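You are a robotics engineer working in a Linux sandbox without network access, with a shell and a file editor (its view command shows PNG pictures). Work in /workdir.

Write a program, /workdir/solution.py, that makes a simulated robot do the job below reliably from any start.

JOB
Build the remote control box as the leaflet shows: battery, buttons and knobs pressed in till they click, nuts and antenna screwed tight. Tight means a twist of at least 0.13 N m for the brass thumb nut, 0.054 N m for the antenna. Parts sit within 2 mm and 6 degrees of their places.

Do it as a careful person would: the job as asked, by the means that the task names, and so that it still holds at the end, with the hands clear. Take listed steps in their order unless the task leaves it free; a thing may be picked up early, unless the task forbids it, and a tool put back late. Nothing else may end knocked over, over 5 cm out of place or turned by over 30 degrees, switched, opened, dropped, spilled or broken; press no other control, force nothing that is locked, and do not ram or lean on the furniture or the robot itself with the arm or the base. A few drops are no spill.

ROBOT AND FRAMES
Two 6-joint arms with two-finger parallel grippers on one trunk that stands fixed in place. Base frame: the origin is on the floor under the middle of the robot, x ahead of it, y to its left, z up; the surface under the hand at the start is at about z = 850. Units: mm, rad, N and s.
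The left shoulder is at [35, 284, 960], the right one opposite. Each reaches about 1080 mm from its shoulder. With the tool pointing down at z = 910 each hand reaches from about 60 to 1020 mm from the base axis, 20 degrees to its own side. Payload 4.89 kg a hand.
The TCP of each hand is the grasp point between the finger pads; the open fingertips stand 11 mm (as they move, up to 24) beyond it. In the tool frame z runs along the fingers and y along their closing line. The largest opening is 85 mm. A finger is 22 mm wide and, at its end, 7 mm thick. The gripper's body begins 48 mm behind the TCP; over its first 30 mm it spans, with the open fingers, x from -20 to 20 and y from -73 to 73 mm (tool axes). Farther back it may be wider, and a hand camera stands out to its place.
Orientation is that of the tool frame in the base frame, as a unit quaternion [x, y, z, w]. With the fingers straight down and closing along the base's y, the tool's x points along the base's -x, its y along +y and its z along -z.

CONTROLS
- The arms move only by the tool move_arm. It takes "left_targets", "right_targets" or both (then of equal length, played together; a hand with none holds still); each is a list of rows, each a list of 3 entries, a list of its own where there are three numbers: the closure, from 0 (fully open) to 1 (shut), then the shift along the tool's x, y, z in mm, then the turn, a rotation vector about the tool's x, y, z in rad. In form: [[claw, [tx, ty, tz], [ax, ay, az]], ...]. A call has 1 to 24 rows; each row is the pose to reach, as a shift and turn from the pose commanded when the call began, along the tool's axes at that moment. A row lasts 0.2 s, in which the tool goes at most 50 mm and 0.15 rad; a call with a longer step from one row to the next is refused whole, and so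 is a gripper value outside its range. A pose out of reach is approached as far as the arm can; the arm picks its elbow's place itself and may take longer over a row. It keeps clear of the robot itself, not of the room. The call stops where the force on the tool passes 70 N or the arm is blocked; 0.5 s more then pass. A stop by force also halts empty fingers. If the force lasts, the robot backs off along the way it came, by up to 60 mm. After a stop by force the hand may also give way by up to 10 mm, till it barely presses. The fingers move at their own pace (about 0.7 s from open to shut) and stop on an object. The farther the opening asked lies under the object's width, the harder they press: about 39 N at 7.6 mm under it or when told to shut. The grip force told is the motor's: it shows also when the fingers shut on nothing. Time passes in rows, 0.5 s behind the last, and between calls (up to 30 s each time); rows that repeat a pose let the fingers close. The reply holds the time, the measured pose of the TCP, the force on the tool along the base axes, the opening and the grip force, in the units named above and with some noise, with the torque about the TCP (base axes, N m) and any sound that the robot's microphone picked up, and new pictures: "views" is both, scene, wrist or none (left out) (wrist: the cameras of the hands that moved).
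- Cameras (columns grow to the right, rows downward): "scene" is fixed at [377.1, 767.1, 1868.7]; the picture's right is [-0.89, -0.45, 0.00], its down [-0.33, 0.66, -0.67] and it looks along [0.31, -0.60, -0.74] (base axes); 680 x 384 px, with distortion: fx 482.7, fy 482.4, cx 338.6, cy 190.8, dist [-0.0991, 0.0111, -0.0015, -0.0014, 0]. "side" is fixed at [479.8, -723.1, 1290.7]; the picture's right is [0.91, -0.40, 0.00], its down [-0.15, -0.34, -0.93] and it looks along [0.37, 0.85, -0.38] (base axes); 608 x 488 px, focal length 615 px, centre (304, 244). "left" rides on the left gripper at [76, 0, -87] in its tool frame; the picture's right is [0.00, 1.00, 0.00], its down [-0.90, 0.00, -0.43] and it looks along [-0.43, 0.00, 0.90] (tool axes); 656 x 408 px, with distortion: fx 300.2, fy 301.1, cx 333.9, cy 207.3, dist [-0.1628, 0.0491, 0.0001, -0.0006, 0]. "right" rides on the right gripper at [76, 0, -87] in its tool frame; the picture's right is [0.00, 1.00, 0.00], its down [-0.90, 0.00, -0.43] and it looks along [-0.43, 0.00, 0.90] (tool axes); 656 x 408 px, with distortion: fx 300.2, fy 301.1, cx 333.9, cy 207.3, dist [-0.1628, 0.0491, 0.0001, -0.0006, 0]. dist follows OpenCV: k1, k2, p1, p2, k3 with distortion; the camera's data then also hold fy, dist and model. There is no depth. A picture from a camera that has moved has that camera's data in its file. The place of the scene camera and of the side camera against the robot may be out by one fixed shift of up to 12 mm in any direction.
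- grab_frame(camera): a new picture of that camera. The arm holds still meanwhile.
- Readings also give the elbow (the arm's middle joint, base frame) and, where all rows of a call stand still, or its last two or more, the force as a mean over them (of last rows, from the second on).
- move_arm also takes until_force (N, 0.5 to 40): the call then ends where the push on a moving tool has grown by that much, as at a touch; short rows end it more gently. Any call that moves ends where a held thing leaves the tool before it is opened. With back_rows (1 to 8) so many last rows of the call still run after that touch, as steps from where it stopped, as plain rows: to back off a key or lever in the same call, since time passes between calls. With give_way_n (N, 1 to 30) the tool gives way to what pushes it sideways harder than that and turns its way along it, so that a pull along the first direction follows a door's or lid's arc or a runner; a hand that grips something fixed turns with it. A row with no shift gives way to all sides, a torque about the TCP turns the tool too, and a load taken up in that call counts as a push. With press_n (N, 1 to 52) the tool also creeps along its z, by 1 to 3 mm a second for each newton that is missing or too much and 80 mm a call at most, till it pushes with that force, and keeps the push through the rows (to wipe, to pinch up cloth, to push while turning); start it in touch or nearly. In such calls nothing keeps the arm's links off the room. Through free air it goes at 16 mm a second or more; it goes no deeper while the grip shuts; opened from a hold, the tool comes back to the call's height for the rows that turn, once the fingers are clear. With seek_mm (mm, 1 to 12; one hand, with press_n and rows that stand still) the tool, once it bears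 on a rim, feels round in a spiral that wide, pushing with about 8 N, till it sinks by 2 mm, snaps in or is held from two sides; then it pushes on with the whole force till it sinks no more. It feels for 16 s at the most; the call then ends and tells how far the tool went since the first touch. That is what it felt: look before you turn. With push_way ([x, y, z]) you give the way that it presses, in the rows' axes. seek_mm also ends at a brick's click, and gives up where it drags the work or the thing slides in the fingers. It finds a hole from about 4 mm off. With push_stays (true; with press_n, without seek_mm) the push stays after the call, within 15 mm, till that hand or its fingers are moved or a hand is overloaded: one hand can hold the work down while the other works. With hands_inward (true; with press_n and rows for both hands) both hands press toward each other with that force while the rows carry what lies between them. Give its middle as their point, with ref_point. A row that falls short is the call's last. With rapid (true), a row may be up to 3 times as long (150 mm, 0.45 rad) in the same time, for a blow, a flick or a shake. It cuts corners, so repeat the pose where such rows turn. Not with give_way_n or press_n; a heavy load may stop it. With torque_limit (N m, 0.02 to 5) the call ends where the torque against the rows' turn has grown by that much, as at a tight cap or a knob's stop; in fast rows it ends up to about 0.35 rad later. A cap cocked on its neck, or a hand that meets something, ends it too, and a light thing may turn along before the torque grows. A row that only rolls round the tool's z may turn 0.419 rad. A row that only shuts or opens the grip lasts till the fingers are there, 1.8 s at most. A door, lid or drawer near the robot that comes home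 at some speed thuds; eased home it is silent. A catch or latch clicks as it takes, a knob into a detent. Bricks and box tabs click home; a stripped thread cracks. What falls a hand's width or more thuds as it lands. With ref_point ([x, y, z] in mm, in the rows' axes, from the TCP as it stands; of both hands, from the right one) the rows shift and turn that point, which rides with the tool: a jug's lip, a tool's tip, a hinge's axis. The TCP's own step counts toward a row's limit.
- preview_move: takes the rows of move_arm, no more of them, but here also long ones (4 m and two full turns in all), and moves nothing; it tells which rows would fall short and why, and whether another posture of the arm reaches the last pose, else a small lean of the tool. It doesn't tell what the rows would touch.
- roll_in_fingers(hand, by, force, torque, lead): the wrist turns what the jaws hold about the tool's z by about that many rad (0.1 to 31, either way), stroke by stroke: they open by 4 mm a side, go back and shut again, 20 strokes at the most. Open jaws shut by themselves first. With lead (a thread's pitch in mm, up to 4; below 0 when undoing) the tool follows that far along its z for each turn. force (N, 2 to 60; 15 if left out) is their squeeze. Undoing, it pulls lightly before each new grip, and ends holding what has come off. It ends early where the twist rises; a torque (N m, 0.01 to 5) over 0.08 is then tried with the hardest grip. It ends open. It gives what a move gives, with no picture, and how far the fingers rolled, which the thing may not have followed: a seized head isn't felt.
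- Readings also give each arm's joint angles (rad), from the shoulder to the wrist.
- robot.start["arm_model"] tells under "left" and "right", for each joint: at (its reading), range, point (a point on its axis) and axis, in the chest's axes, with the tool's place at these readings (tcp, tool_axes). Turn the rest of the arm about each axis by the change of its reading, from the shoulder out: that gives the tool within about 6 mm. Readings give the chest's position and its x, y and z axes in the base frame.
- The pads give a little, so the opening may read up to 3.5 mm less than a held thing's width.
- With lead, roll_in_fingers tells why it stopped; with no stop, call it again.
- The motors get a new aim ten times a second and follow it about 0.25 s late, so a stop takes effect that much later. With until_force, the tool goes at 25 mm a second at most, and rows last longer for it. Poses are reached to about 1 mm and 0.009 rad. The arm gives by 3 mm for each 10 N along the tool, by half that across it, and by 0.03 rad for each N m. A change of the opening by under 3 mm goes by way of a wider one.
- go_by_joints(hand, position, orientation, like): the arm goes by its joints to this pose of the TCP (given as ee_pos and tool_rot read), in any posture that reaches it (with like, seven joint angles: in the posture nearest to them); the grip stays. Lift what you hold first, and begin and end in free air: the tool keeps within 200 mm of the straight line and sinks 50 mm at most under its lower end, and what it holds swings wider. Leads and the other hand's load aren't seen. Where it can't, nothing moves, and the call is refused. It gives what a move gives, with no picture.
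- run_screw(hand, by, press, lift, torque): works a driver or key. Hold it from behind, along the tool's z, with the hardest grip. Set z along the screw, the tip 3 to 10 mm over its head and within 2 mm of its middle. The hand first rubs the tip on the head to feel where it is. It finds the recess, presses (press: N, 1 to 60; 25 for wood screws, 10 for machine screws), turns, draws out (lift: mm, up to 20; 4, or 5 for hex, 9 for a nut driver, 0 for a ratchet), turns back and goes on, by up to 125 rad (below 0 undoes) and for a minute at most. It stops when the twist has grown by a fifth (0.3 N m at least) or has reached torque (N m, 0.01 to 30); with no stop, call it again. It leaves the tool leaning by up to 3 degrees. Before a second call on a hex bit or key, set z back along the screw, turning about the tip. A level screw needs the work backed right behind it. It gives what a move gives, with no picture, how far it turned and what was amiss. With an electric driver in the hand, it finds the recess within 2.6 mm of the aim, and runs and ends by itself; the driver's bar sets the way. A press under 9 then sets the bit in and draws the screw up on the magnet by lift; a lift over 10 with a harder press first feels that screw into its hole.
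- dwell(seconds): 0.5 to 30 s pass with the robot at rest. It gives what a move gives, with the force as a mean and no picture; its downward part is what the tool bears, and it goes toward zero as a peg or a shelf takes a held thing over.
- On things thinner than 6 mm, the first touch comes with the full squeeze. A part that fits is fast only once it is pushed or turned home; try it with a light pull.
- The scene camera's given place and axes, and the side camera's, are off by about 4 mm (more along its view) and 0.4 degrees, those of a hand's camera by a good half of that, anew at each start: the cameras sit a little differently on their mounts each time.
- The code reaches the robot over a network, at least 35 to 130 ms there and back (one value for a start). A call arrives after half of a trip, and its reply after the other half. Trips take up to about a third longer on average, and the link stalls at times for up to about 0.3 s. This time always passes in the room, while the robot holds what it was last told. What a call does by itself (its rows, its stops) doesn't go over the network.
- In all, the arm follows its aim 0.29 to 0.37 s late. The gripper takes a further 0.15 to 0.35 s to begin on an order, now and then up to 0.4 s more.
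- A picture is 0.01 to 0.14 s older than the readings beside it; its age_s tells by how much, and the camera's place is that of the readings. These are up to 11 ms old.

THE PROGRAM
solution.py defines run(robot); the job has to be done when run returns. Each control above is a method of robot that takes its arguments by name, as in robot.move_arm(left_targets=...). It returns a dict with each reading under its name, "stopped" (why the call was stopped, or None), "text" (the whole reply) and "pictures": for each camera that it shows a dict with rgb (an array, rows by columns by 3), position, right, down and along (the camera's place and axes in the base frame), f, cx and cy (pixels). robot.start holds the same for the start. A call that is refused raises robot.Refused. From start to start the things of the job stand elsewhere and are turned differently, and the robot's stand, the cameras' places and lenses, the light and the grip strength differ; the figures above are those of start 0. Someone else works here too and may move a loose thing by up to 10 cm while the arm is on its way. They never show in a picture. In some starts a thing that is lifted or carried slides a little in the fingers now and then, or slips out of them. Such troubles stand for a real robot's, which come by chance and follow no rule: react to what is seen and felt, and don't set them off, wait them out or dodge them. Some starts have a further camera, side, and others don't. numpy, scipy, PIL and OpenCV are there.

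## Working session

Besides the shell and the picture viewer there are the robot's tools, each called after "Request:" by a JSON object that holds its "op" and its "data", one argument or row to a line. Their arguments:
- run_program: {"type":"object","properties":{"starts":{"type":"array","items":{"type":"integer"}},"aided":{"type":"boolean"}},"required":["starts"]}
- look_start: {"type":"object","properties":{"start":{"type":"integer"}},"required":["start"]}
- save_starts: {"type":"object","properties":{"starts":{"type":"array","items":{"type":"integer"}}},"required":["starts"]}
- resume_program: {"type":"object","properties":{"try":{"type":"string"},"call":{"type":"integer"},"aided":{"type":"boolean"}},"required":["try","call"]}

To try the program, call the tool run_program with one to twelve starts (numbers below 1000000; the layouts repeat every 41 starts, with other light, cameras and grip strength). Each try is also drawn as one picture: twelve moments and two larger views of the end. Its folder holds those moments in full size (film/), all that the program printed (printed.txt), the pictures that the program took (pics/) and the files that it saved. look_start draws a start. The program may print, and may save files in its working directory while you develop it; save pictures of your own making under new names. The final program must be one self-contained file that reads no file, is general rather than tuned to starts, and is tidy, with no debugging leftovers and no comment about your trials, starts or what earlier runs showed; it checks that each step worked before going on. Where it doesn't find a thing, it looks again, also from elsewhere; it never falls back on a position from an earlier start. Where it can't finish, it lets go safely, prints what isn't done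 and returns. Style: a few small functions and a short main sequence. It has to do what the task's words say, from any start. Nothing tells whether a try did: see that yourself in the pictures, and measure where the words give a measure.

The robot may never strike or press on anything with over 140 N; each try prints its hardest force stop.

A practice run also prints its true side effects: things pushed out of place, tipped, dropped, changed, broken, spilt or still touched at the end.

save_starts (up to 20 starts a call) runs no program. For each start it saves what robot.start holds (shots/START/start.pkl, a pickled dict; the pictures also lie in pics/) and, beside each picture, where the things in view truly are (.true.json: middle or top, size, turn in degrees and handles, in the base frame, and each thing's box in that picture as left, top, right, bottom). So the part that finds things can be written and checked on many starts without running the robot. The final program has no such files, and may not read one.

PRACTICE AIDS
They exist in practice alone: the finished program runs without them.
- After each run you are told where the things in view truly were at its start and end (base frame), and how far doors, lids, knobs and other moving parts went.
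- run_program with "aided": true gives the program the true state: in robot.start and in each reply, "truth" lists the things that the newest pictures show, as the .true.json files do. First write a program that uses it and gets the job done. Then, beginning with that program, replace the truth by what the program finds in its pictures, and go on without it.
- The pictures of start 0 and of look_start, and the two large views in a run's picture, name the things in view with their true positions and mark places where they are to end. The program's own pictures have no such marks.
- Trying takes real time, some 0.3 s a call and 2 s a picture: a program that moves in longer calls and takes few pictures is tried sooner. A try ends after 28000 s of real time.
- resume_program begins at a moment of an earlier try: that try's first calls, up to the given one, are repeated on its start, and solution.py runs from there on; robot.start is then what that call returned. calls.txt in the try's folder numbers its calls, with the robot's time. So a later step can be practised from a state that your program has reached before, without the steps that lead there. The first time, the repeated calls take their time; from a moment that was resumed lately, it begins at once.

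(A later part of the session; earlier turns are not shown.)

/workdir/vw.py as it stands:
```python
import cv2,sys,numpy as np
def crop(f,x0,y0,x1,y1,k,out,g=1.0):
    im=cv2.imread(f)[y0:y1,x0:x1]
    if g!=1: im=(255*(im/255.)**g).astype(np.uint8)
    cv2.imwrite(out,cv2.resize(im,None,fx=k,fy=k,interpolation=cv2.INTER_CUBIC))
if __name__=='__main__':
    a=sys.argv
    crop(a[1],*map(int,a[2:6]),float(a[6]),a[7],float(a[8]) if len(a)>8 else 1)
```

View /workdir/v/a.png

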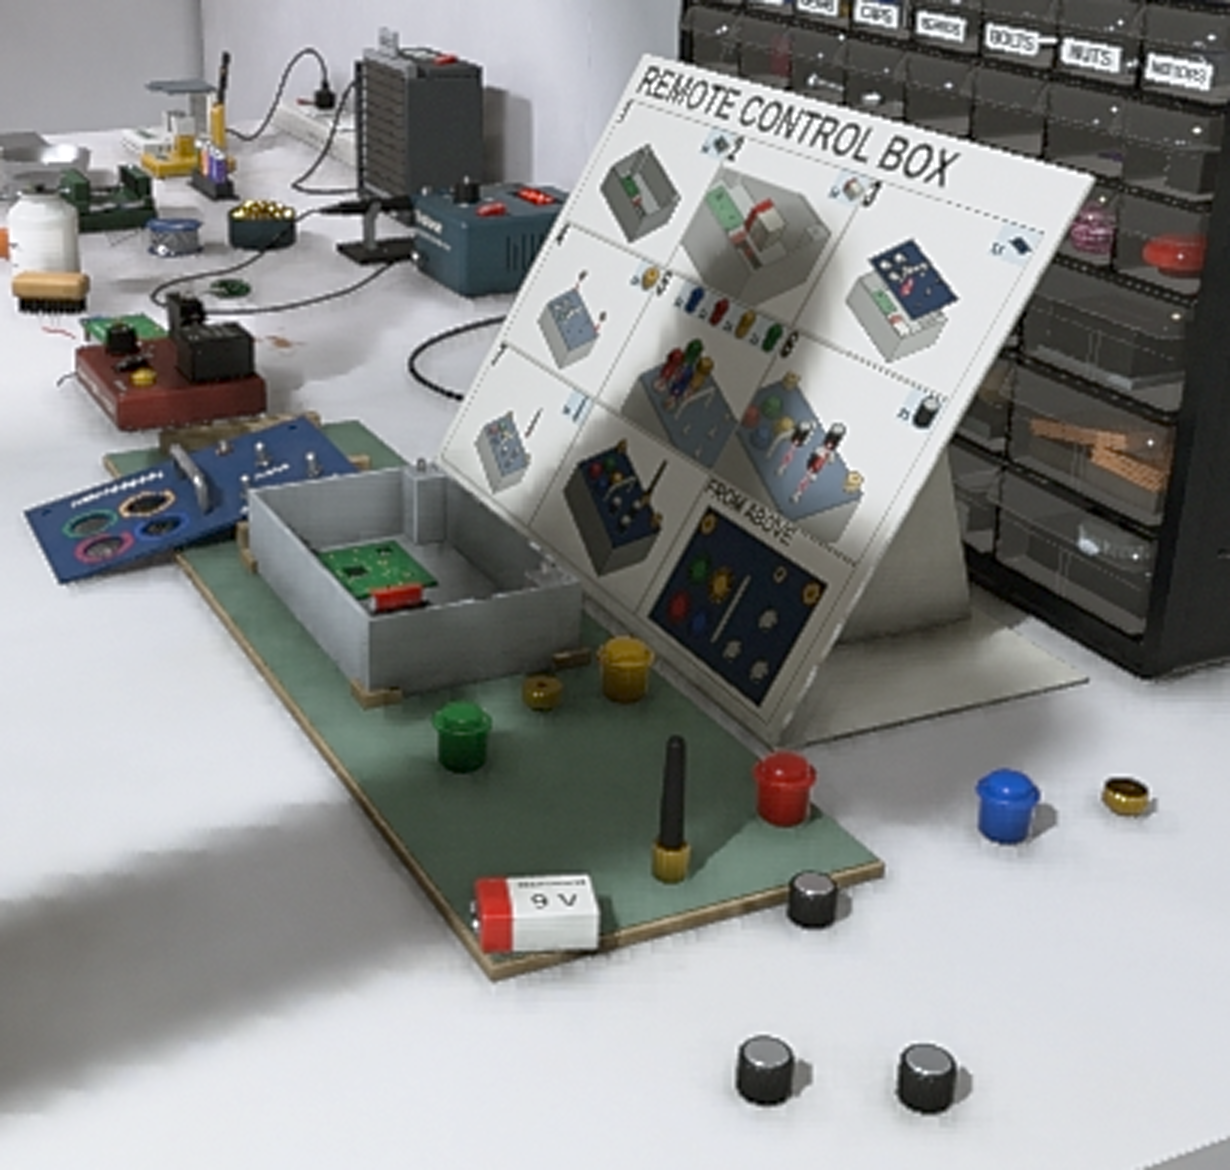

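View /workdir/v/b.png

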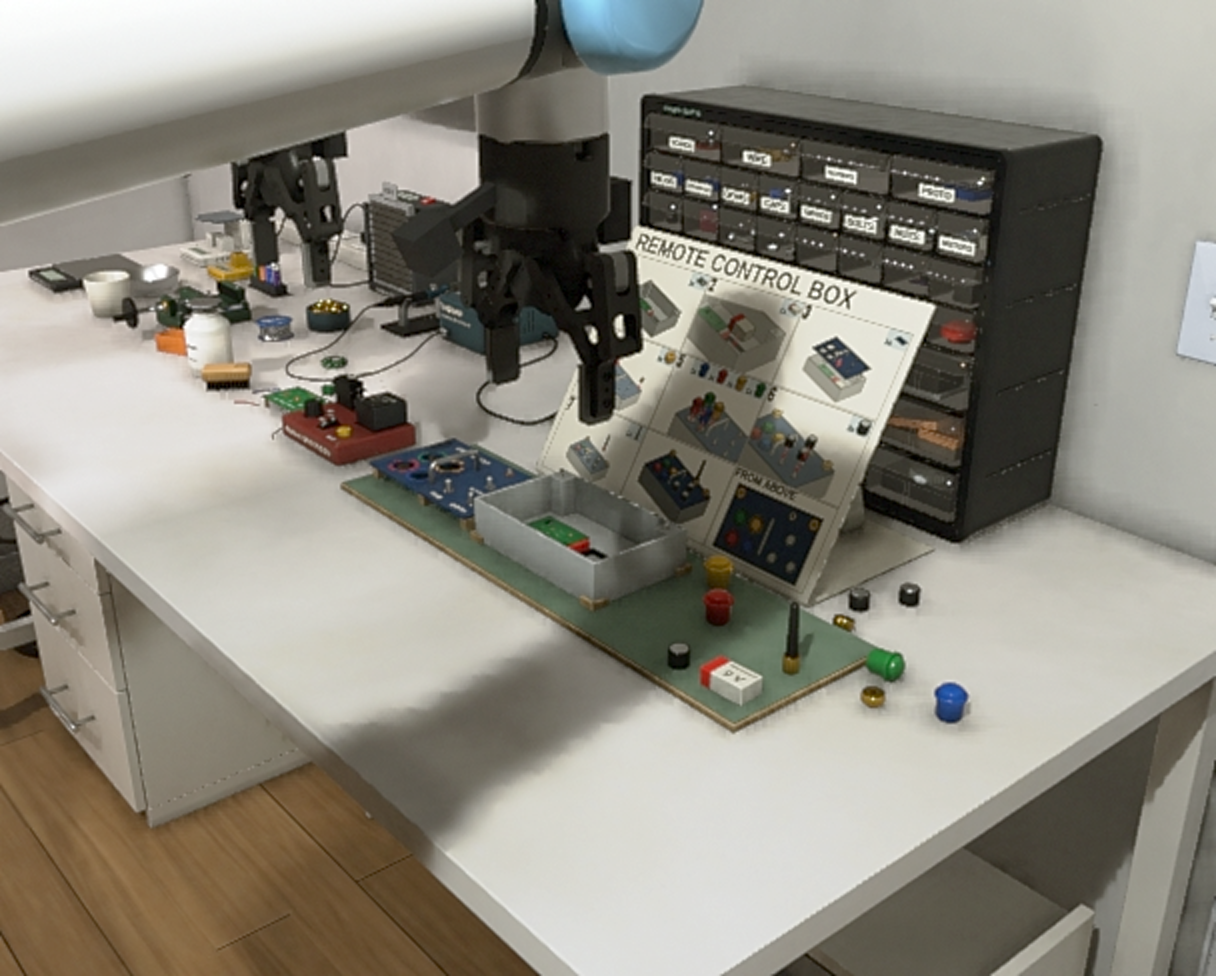

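```bash
cd /workdir; mkdir -p dev; cat > dev/base0.py <<'E'
import numpy as np, cv2, pickle
from scipy.spatial.transform import Rotation as Rot
DOWN = np.diag([-1.0, 1.0, -1.0])
CAM = np.array([76.0, 0, -87])
def rz(a): return Rot.from_euler('z', a, degrees=True).as_matrix()
def ry(a): return Rot.from_euler('y', a, degrees=True).as_matrix()
def rx(a): return Rot.from_euler('x', a, degrees=True).as_matrix()
class Arm:
    def __init__(s, robot, name):
        s.robot, s.name = robot, name
        s.claw = 0.0
        s.take(robot.start)
    def take(s, r):
        s.r = r
        s.p = np.array(r[s.name+'_ee_pos'], float)
        s.R = Rot.from_quat(r[s.name+'_tool_rot']).as_matrix()
        s.f = np.array(r[s.name+'_contact_force']); s.gap = r[s.name+'_finger_gap']
        return r
    def rows(s, p, R, step=45, turn=0.14):
        d = s.R.T @ (np.asarray(p, float) - s.p)
        w = Rot.from_matrix(s.R.T @ R).as_rotvec()
        n = int(max(1, np.ceil(np.linalg.norm(d)/step), np.ceil(np.linalg.norm(w)/turn)))
        return [[s.claw, (d*k/n).tolist(), (w*k/n).tolist()] for k in range(1, n+1)]
    def call(s, rows, **kw):
        return s.take(s.robot.move_arm(**{s.name+'_targets': rows}, **kw))
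    def go(s, p, R=None, step=45, **kw):
        R = s.R if R is None else R
        while True:
            rows = s.rows(p, R, step)
            r = s.call(rows[:24], **kw)
            if r['stopped']: print('stopped', r['stopped'], s.p); return r
            if len(rows) <= 24: return r
    def look(s):
        return s.robot.grab_frame(camera=s.name)['pictures'][s.name]
    def view(s, target, dist, yaw=0, pitch=0):
        R = rz(yaw) @ ry(-pitch) @ DOWN
        al = R @ np.array([-0.43, 0, 0.903])
        s.go(np.asarray(target) - al*dist - R @ CAM, R)
        return s.look()
E
cat dev/base0.py - > solution.py <<'E'
def run(robot):
    L, R = Arm(robot,'left'), Arm(robot,'right')
    P=[]
    P.append(L.view([950,70,950], 300, 0, 25))
    print(L.r['text'])
    P.append(L.view([985,130,1000], 190, 0, 25))
    P.append(L.view([985,10,1000], 190, 0, 25))
    P.append(L.view([925,130,910], 190, 0, 20))
    P.append(L.view([925,10,910], 190, 0, 20))
    P.append(L.view([778,70,870], 200, 0, -10))
    P.append(L.view([778,70,870], 200, 0, 10))
    P.append(L.view([778,70,870], 200, -70, 0))
    P.append(L.view([778,280,880], 190, 0, -10))
    P.append(L.view([778,280,880], 190, 0, 20))
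    P.append(L.view([778,280,880], 190, -70, 0))
    L.go([520,300,1150],DOWN)
    P.append(R.view([800,-200,860], 300, 0, -10))
    P.append(R.view([720,-202,860], 150, 80, 25))
    P.append(R.view([830,-280,860], 150, 0, 10))
    print(R.r['text'])
    pickle.dump(P,open('views.pkl','wb'))
E
```

```text
(no output)
```

Request:
{"op": "run_program", "data": {
  "starts": [21],
  "aided": true
}}

```text
start 21: the program ran to its end; ended at 33 s after 29 calls; force stops 0; side effects: none; picture: runs/004_start21/film.png
truly, at the start (base frame, mm): front panel middle [778.0, 280.0, 884.0], turned -90.0 degrees; nine-volt battery middle [720.0, -202.0, 868.0], turned -86.0 degrees; brass thumb nut middle [878.0, -188.0, 858.0], turned -16.0 degrees; brass thumb nut middle [804.0, -284.0, 856.0], turned -127.0 degrees; green push button middle [845.0, -264.0, 863.0], turned 150.0 degrees; yellow push button middle [840.0, -65.0, 873.0], turned -90.0 degrees; red push button middle [792.0, -114.0, 873.0], turned 48.0 degrees; blue push button middle [838.0, -336.0, 864.0], turned 125.0 degrees; encoder knob middle [966.0, -193.0, 858.0], turned -169.0 degrees; encoder knob middle [922.0, -170.0, 858.0], turned 168.0 degrees; encoder knob middle [714.0, -147.0, 867.0], turned -22.0 degrees; antenna middle [780.0, -215.0, 892.0], turned -90.0 degrees; control case middle [778.0, 70.0, 886.0], turned -90.0 degrees; green project board middle [778.0, 70.0, 861.0], turned -90.0 degrees
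truly, at the end (base frame, mm): front panel middle [778.0, 280.0, 884.0], turned -90.0 degrees; nine-volt battery middle [720.0, -202.0, 868.0], turned -86.0 degrees; brass thumb nut middle [878.0, -188.0, 858.0], turned -16.0 degrees; brass thumb nut middle [804.0, -284.0, 856.0], turned -127.0 degrees; green push button middle [845.0, -264.0, 863.0], turned 150.0 degrees; yellow push button middle [840.0, -65.0, 873.0], turned -90.0 degrees; red push button middle [792.0, -114.0, 873.0], turned 48.0 degrees; blue push button middle [838.0, -336.0, 864.0], turned 125.0 degrees; encoder knob middle [966.0, -193.0, 858.0], turned -169.0 degrees; encoder knob middle [922.0, -170.0, 858.0], turned 168.0 degrees; encoder knob middle [714.0, -147.0, 867.0], turned -22.0 degrees; antenna middle [801.0, -249.0, 862.0], turned -164.0 degrees; control case middle [778.0, 70.0, 886.0], turned -90.0 degrees; large gear wheel middle [1138.0, -81.0, 903.0], turned -90.0 degrees; green project board middle [778.0, 70.0, 861.0], turned -90.0 degrees; remote control leaflet middle [978.0, 70.0, 983.0], turned -90.0 degrees
truly, parts that move: fifth-lowest-row fifth-from-left drawer slides from 0 (shut) to 118 (open) mm: 0 at the start, 0 to 0 on the way, 0 at the end; fourth-lowest-row fourth-from-left drawer slides from 0 (shut) to 118 (open) mm: 0 at the start, 0 to 0 on the way, 0 at the end; fifth-lowest-row fourth-from-left drawer slides from 0 (shut) to 118 (open) mm: 0 at the start, 0 to 0 on the way, 0 at the end; fourth-lowest-row fifth-from-left drawer slides from 0 (shut) to 118 (open) mm: 0 at the start, 0 to 0 on the way, 0 at the end; fourth-lowest-row third-from-left drawer slides from 0 (shut) to 118 (open) mm: 0 at the start, 0 to 0 on the way, 0 at the end; fourth-lowest-row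 sixth-from-left drawer slides from 0 (shut) to 118 (open) mm: 0 at the start, 0 to 0 on the way, 0 at the end; sweep button slides from 0 (shut) to 3 (open) mm: -0 at the start, -0 to -0 on the way, -0 at the end; servo tester switch turns from -12 (shut) to 12 (open) degrees: -12 at the start, -12 to -12 on the way, -12 at the end
clock: 2.1
left_ee_pos: [823.5, 70.6, 1094.5]
left_tool_rot: [-0.001, 0.976, 0.0, 0.216]
left_contact_force: [-0.3, -0.2, 0.8]
left_ft_torque: [0.02, -0.04, 0.03]
left_finger_gap: 85.0
left_finger_force: 0.1
left_joint angles: [0.305, 0.641, 0.0, 0.998, 2.056, 1.698, 0.281]
left_elbow: [299.7, 337.1, 1306.0]
right_ee_pos: [502.5, -247.7, 1186.9]
right_tool_rot: [0.0, 1.0, 0.0, 0.0]
right_contact_force: [-1.0, -0.4, 0.1]
right_ft_torque: [-0.01, -0.03, 0.01]
right_finger_gap: 84.9
right_finger_force: 0.1
right_joint angles: [0.086, -0.079, 0.0, 1.534, 1.456, 1.571, 0.086]
right_elbow: [26.0, -418.0, 1386.4]
left joints allow a turn about the tool's z of: [3.316, -2.793]
chest position: [-0.3, 0.2, 960.1]
chest axes: [[1.0, -0.0001, 0.0003], [0.0001, 1.0, 0.0], [-0.0003, 0.0, 1.0]]
clock: 32.8
left_ee_pos: [518.6, 298.5, 1147.8]
left_tool_rot: [0.0, 1.0, 0.0, 0.003]
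left_contact_force: [-0.2, 0.1, 0.1]
left_ft_torque: [0.0, -0.01, 0.02]
left_finger_gap: 85.0
left_finger_force: 0.2
left_joint angles: [-0.028, -0.089, 0.0, 1.646, 1.56, 1.571, -0.026]
left_elbow: [21.9, 411.8, 1379.0]
right_ee_pos: [833.7, -282.2, 901.1]
right_tool_rot: [0.003, 0.997, -0.005, 0.078]
right_contact_force: [0.9, 0.5, -0.5]
right_ft_torque: [0.01, 0.01, -0.05]
right_finger_gap: 85.3
right_finger_force: 0.1
right_joint angles: [0.009, 0.717, 0.0, 1.264, 2.135, 1.581, 0.014]
right_elbow: [338.1, -411.5, 1282.4]
right joints allow a turn about the tool's z of: [2.967, -2.967]
chest position: [-0.1, 0.2, 960.1]
chest axes: [[1.0, 0.0, 0.0001], [0.0, 1.0, 0.0], [-0.0001, 0.0, 1.0]]
```

```bash
cd /workdir; ls runs/004_start21 runs/004_start21/pics | head -60; cat runs/004_start21/calls.txt | head -20; cat >> vw.py <<'E'
def sheet(ims,out,cols=2,k=1.0,g=1.0,rot=False,labels=None):
    ims=[np.ascontiguousarray(i[::-1,::-1]) if rot else i for i in ims]
    ims=[cv2.resize((255*(i/255.)**g).astype(np.uint8),None,fx=k,fy=k,interpolation=cv2.INTER_CUBIC) for i in ims]
    h=max(i.shape[0] for i in ims); w=max(i.shape[1] for i in ims)
    rows=(len(ims)+cols-1)//cols
    S=np.zeros((rows*h,cols*w,3),np.uint8)
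    for n,i in enumerate(ims):
        i=np.ascontiguousarray(i)
        if labels: cv2.putText(i,str(labels[n]),(3,14),0,0.5,(255,0,255),1)
        S[n//cols*h:n//cols*h+i.shape[0],n%cols*w:n%cols*w+i.shape[1]]=i
    cv2.imwrite(out,S[:,:,::-1])
E
python3 - <<'E'
import pickle,vw,glob
P=pickle.load(open(glob.glob('runs/004_start21/**/views.pkl',recursive=True)[0],'rb'))
vw.sheet([p['rgb'][30:330,130:530] for p in P[1:5]],'v/a.png',2,2.2,0.7,True)
vw.sheet([p['rgb'][30:360,110:560] for p in P[5:11]],'v/b.png',2,2,0.7,True)
E
```

```text
runs/004_start21:
calls.txt
film
film.png
pics
printed.txt
solution.py
views.pkl

runs/004_start21/pics:
000_left.json
000_left.png
000_right.json
000_right.png
000_scene.json
000_scene.png
000_side.json
000_side.png
002_left.json
002_left.png
004_left.json
004_left.png
007_left.json
007_left.png
009_left.json
009_left.png
011_left.json
011_left.png
013_left.json
013_left.png
016_left.json
016_left.png
018_left.json
018_left.png
021_left.json
021_left.png
023_left.json
023_left.png
025_left.json
025_left.png
029_right.json
029_right.png
032_right.json
032_right.png
034_right.json
034_right.png
1 2.1 s move_arm
2 2.2 s grab_frame
3 3.7 s move_arm
4 3.7 s grab_frame
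5 5.1 s move_arm
6 5.2 s grab_frame
7 6.6 s move_arm
8 6.7 s grab_frame
9 8.0 s move_arm
10 8.1 s grab_frame
11 9.6 s move_arm
12 9.7 s grab_frame
13 11.0 s move_arm
14 11.1 s grab_frame
15 13.6 s move_arm
16 13.6 s grab_frame
17 16.1 s move_arm
18 16.2 s grab_frame
19 17.7 s move_arm
20 17.8 s grab_frame
```

View /workdir/v/a.png

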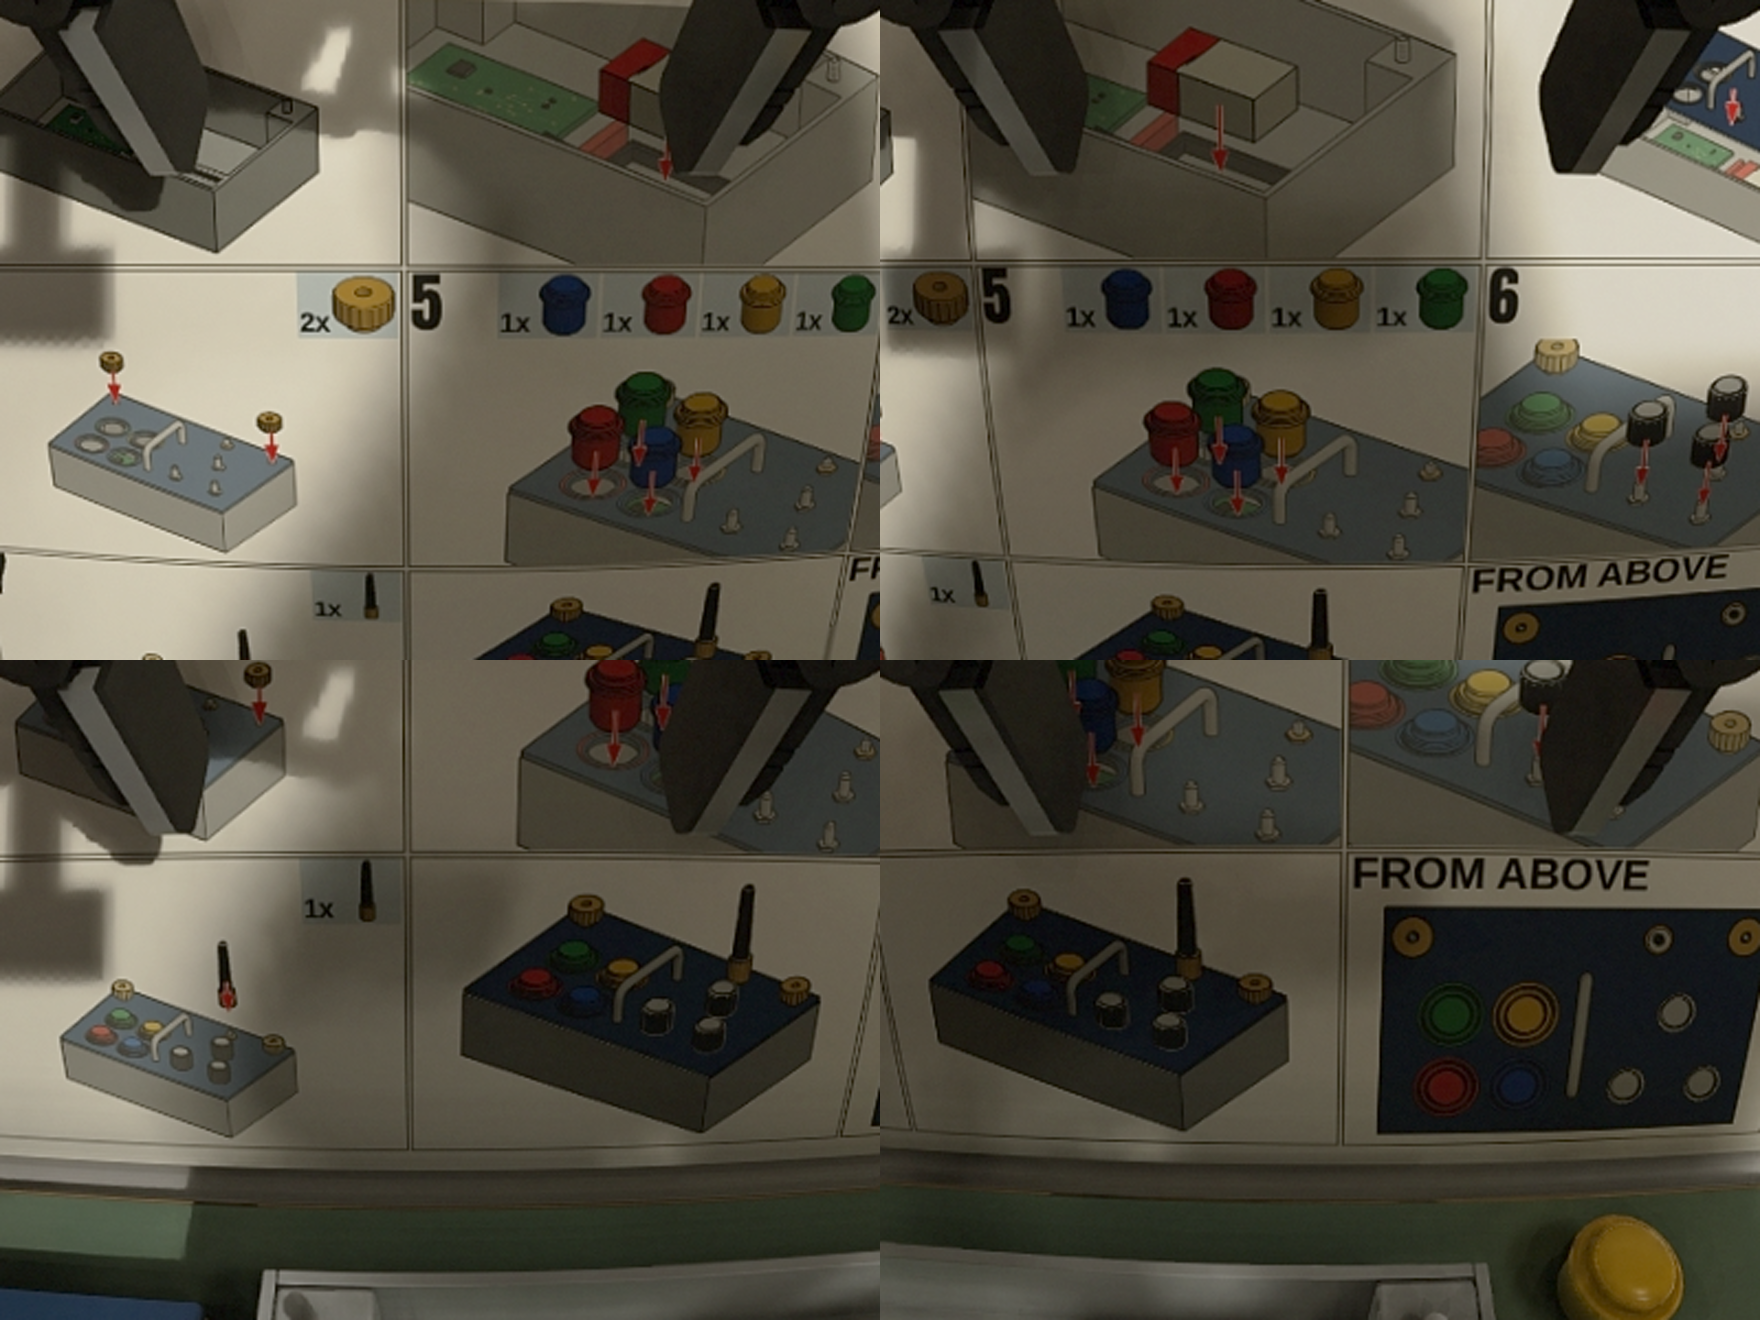

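View /workdir/v/b.png

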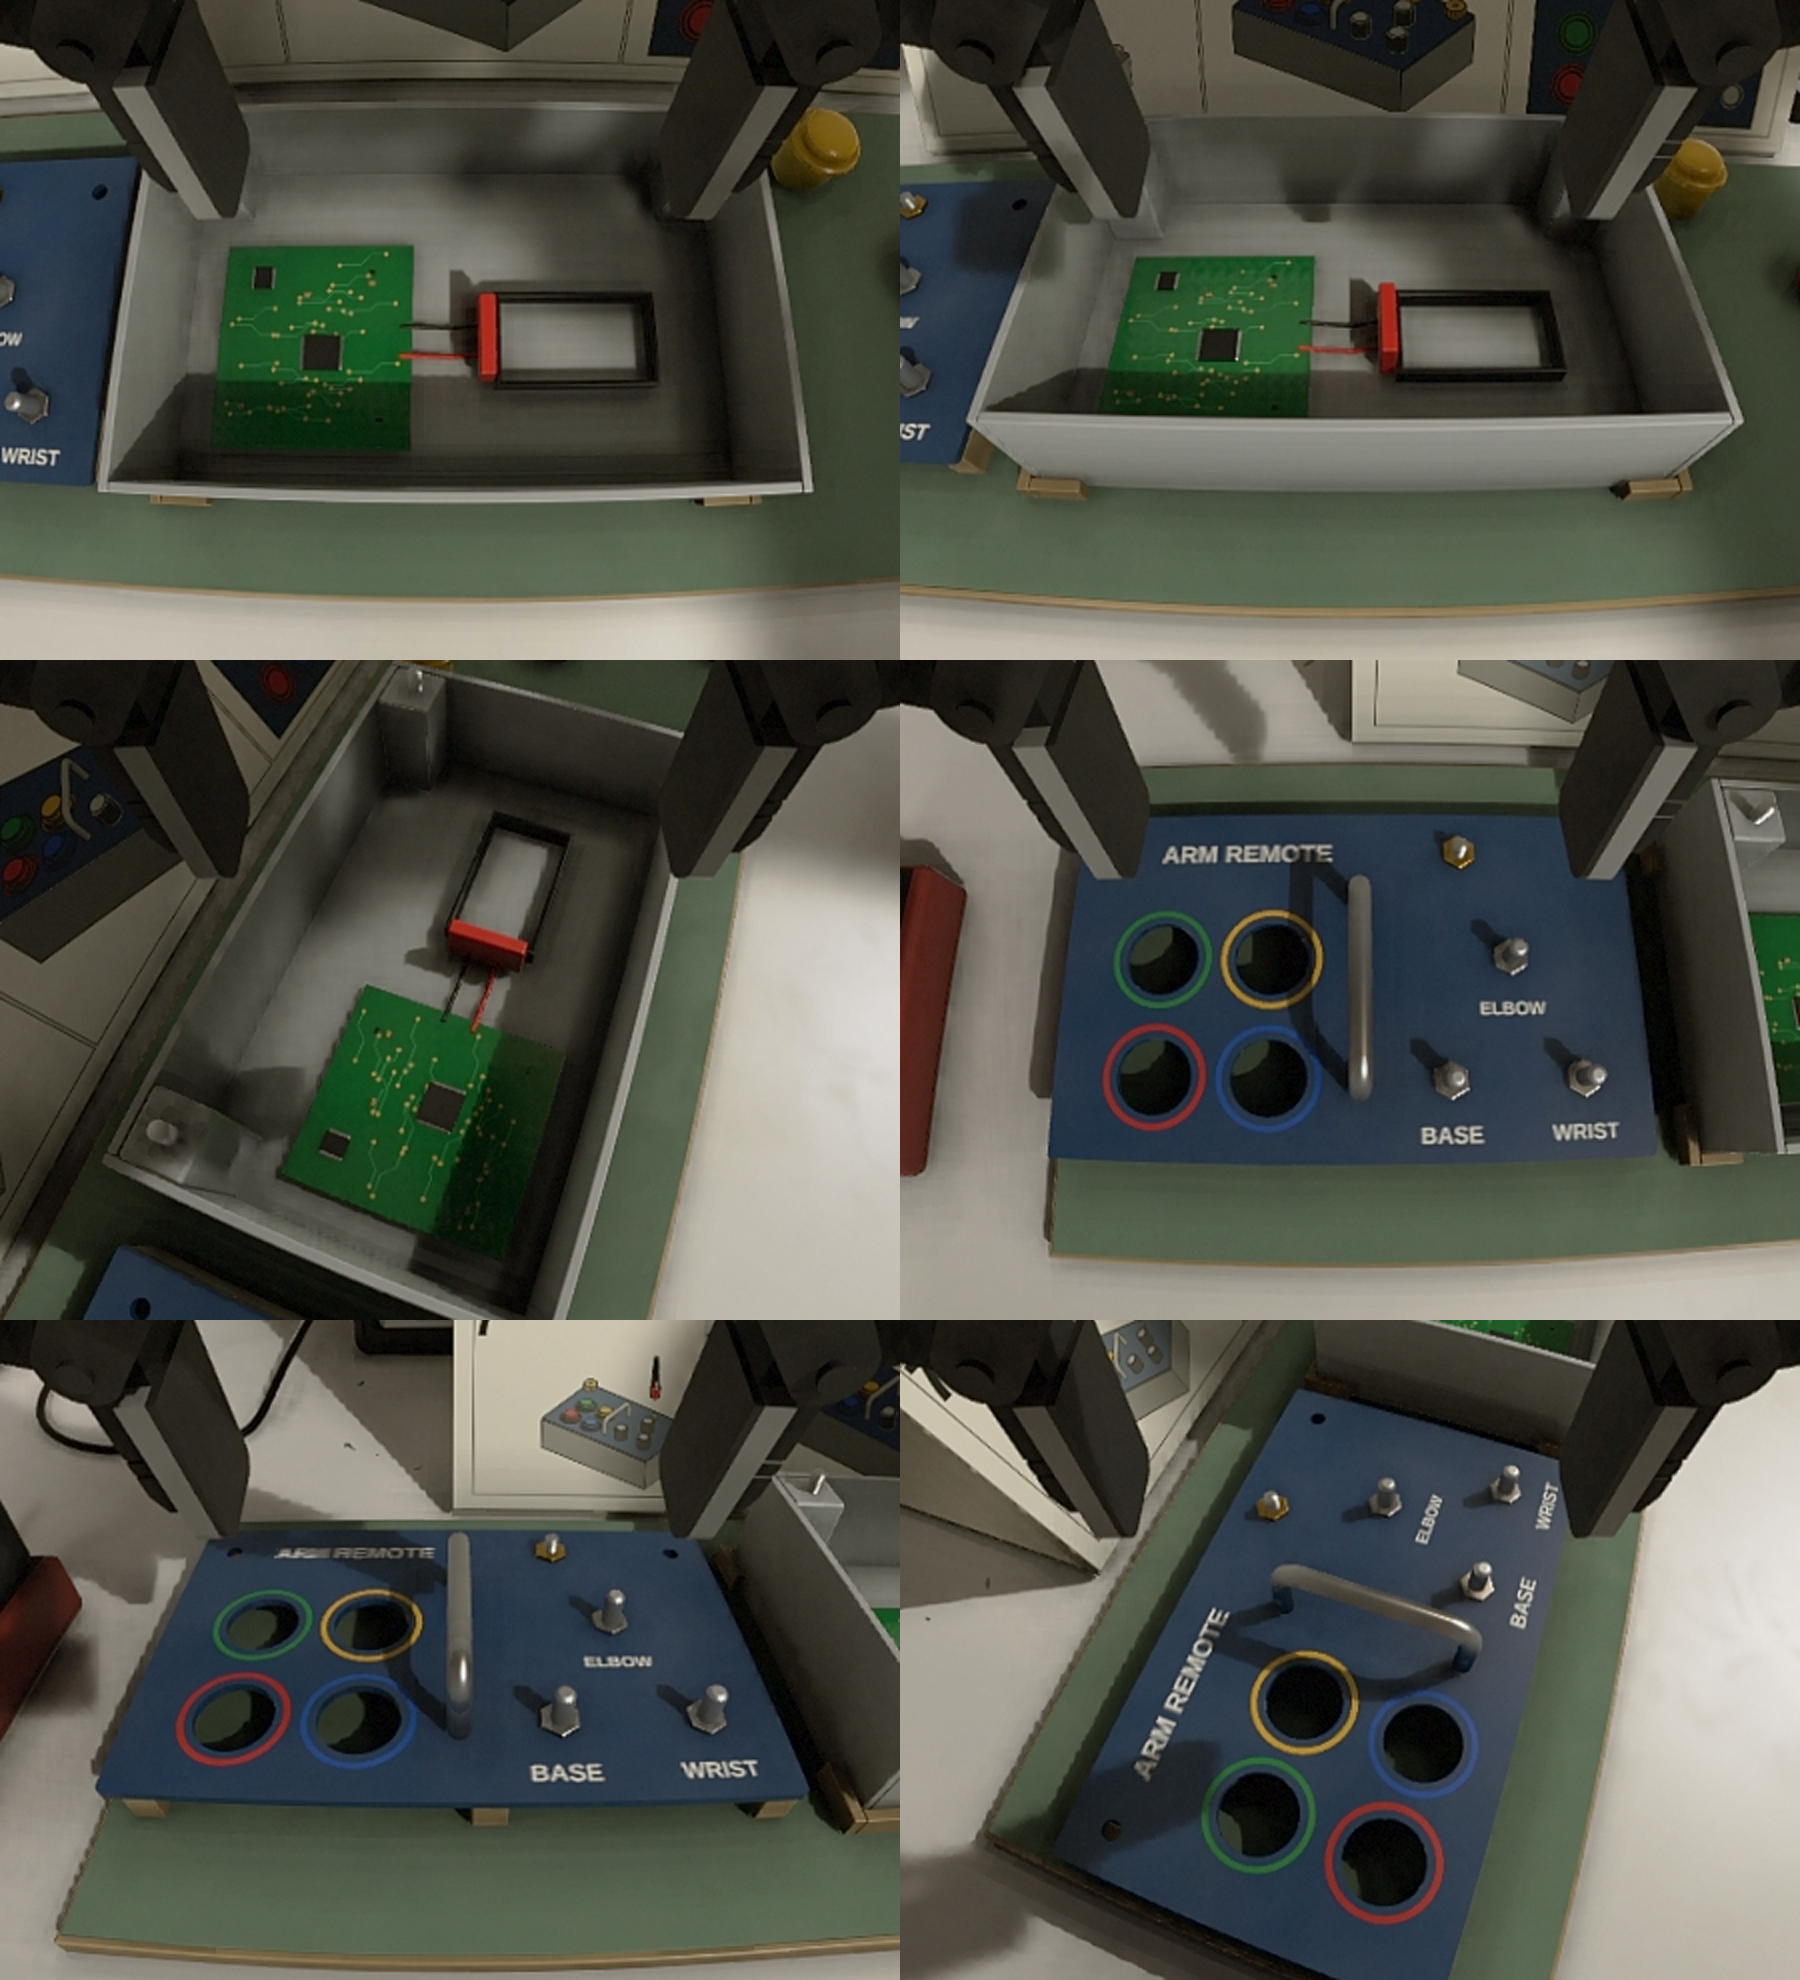

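```bash
cd /workdir; python3 - <<'E'
import pickle,vw,glob
P=pickle.load(open('runs/004_start21/views.pkl','rb'))
vw.sheet([p['rgb'][60:340,130:530] for p in P[11:14]+P[0:1]],'v/a.png',2,2,0.7,True)
E
cat runs/004_start21/printed.txt | head -5; cat runs/004_start21/pics/029_right.json
```

```text
clock: 2.1
left_ee_pos: [823.5, 70.6, 1094.5]
left_tool_rot: [-0.001, 0.976, 0.0, 0.216]
left_contact_force: [-0.3, -0.2, 0.8]
left_ft_torque: [0.02, -0.04, 0.03]
{"position": [720.8, -200.9, 1149.6], "right": [0.0005, 1.0, -0.0017], "down": [0.9639, -0.0001, 0.2666], "along": [0.2666, -0.0017, -0.9639], "f": 300.2, "cx": 333.9, "cy": 207.3, "fy": 301.1, "dist": [-0.1628, 0.0491, 0.0001, -0.0006, 0], "model": "radial", "age_s": 0.083}
```

View /workdir/v/a.png

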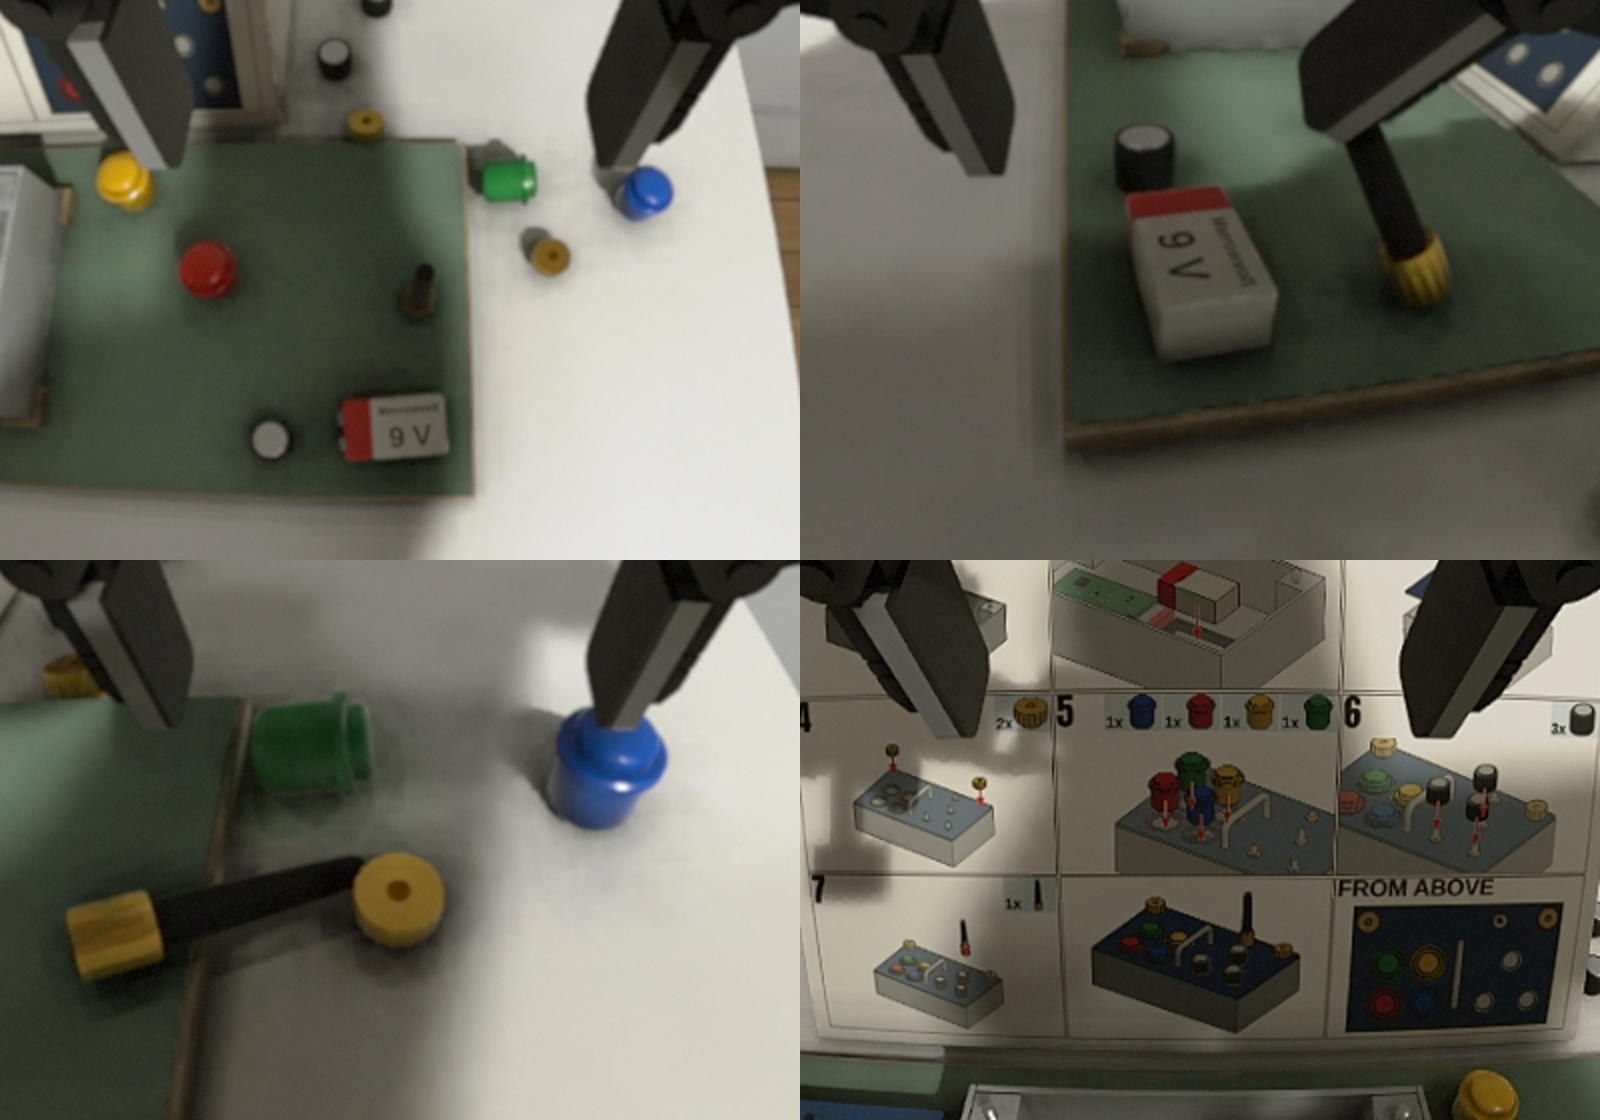

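```bash
cd /workdir; python3 -c "import torch" ; python3 -c "import numba"; python3 -c "import matplotlib"; which gcc g++ cc; cat > dev/camx.py <<'E'
import numpy as np, cv2, pickle
from scipy.spatial.transform import Rotation as Rot
from scipy.optimize import least_squares
class V:
    def __init__(s,p,fix=np.zeros(6)):
        s.pic=p; s.rgb=p['rgb']
        s.K=np.array([[p['f'],0,p['cx']],[0,p.get('fy',p['f']),p['cy']],[0,0,1.]]); s.D=np.array(p.get('dist',np.zeros(5)),float)
        s.R0=Rot.from_matrix(np.array([p['right'],p['down'],p['along']]).T).as_matrix(); s.c0=np.array(p['position'],float); s.set(fix)
    def set(s,fix):
        s.c=s.c0+s.R0@fix[:3]; s.R=s.R0@Rot.from_rotvec(fix[3:6]).as_matrix(); return s
    def px(s,P):
        q=(np.asarray(P,float)-s.c)@s.R; x=q[...,0]/q[...,2]; y=q[...,1]/q[...,2]; r=x*x+y*y
        k1,k2,p1,p2,k3=s.D; g=1+r*(k1+r*(k2+r*k3))
        return np.stack([s.K[0,0]*(x*g+2*p1*x*y+p2*(r+2*x*x))+s.K[0,2], s.K[1,1]*(y*g+p1*(r+2*y*y)+2*p2*x*y)+s.K[1,2]],-1)
    def norm(s,uv):
        n=cv2.undistortPointsIter(np.asarray(uv,float).reshape(-1,1,2),s.K,s.D,None,None,(3,30,1e-9)).reshape(-1,2)
        return np.c_[n,np.ones(len(n))]
    def ray(s,uv):
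        d=s.norm(uv)@s.R.T; return d/np.linalg.norm(d,axis=1,keepdims=True)
    def ortho(s,o,ex,ey,w,h,k):
        X,Y=np.meshgrid((np.arange(int(w*k))-(w*k-1)/2)/k,-(np.arange(int(h*k))-(h*k-1)/2)/k)
        P=np.asarray(o)+X[...,None]*np.asarray(ex)+Y[...,None]*np.asarray(ey)
        uv=s.px(P).astype(np.float32)
        return cv2.remap(s.rgb,uv[...,0],uv[...,1],cv2.INTER_CUBIC)
def calib(views,verbose=True):
    sift=cv2.SIFT_create(contrastThreshold=0.015,enable_precise_upscale=True)
    F=[]
    for v in views:
        g=cv2.cvtColor(v.rgb,cv2.COLOR_RGB2GRAY); g=(255*(g/255.)**0.6).astype(np.uint8)
        k,d=sift.detectAndCompute(g,None); F.append((v.norm([p.pt for p in k]),d))
    M=[]
    for i in range(len(views)):
        for j in range(i):
            m=[a for a,b in cv2.BFMatcher().knnMatch(F[i][1],F[j][1],k=2) if a.distance<0.7*b.distance]
            if len(m)>8: M.append((i,j,F[i][0][[a.queryIdx for a in m]],F[j][0][[a.trainIdx for a in m]]))
    def res1(i,j,a,b):
        A,B=views[i],views[j]; t=B.c-A.c; t/=np.linalg.norm(t)
        da,db=a@A.R.T,b@B.R.T
        na,nb=np.cross(t,da),np.cross(t,db)
        e=(na*db).sum(1)
        return 300*e/np.sqrt(((na@B.R)[:,:2]**2).sum(1)+((nb@A.R)[:,:2]**2).sum(1))
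    def res(x):
        for v in views: v.set(x*[1,1,1,.001,.001,.001])
        return np.concatenate([res1(*m) for m in M]+[x/[3,3,3,5,5,5]*0.3])
    x=np.zeros(6)
    for th,sc in((8,2),(2.5,.6),(1.2,.3)):
        res(x); M=[(i,j,a[k],b[k]) for i,j,a,b in M for k in [(abs(res1(i,j,a,b))<th)&(np.linalg.norm(a-b,axis=1)>0.01)]]
        o=least_squares(res,x,loss='cauchy',f_scale=sc); x=o.x
    r=res(x)
    if verbose: print(len(r),'rms',r.std().round(3),'x',x.round(2),'sd',(np.sqrt(np.diag(np.linalg.inv(o.jac.T@o.jac)))*r.std()).round(2),[(i,j,len(a)) for i,j,a,b in M if len(a)>15])
    return x*[1,1,1,.001,.001,.001]
E
python3 - <<'E'
import sys; sys.path.insert(0,'dev')
from camx import *
import vw
P=pickle.load(open('runs/004_start21/views.pkl','rb'))
Vs=[V(p) for p in P[:11]]
calib(Vs[5:8]); calib(Vs[8:11]); calib(Vs[:5]); fix=calib(Vs)
ims=[v.ortho([778,280,876],[0,-1,0],[1,0,0],210,130,4) for v in Vs[8:11]]
ims.append(np.mean(ims,0).astype(np.uint8))
vw.sheet(ims,'v/a.png',2,1,0.7)
E
```

```text
62 rms 0.419 x [ -0.32   1.19  -0.08  -8.96   7.69 -11.63] sd [0.96 0.78 4.19 4.56 4.81 3.37] [(1, 0, 24), (2, 0, 17)]
71 rms 0.356 x [ 1.86  1.22 -0.44  1.1  -5.94 12.62] sd [0.52 0.51 3.66 2.29 2.15 2.87] [(1, 0, 21), (2, 0, 35)]
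962 rms 0.507 x [-0.02 -3.35  6.16 -0.49  4.   -2.02] sd [4.6  1.45 0.85 0.77 0.84 0.31] [(1, 0, 118), (2, 0, 92), (2, 1, 160), (3, 0, 62), (3, 1, 82), (3, 2, 103), (4, 0, 75), (4, 1, 67), (4, 2, 95), (4, 3, 102)]
1525 rms 0.495 x [-0.25  0.67  3.5  -0.96  4.45 -1.86] sd [0.16 0.18 0.22 0.45 0.58 0.21] [(1, 0, 118), (2, 0, 92), (2, 1, 160), (3, 0, 61), (3, 1, 82), (3, 2, 103), (4, 0, 76), (4, 1, 63), (4, 2, 94), (4, 3, 102), (6, 0, 29), (6, 1, 19), (6, 2, 20), (6, 3, 36), (6, 4, 41), (6, 5, 21), (7, 3, 21), (7, 4, 18), (7, 5, 17), (9, 0, 22), (9, 1, 22), (9, 2, 18), (9, 3, 29), (9, 4, 24), (9, 6, 18), (9, 8, 20), (10, 8, 35)]Traceback (most recent call last):
  File "<string>", line 1, in <module>
    import torch
ModuleNotFoundError: No module named 'torch'
Traceback (most recent call last):
  File "<string>", line 1, in <module>
    import numba
ModuleNotFoundError: No module named 'numba'
Traceback (most recent call last):
  File "<string>", line 1, in <module>
    import matplotlib
ModuleNotFoundError: No module named 'matplotlib'
which: no gcc in (/usr/local/sbin:/usr/local/bin:/usr/sbin:/usr/bin:/sbin:/bin)
which: no g++ in (/usr/local/sbin:/usr/local/bin:/usr/sbin:/usr/bin:/sbin:/bin)
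which: no cc in (/usr/local/sbin:/usr/local/bin:/usr/sbin:/usr/bin:/sbin:/bin)
```

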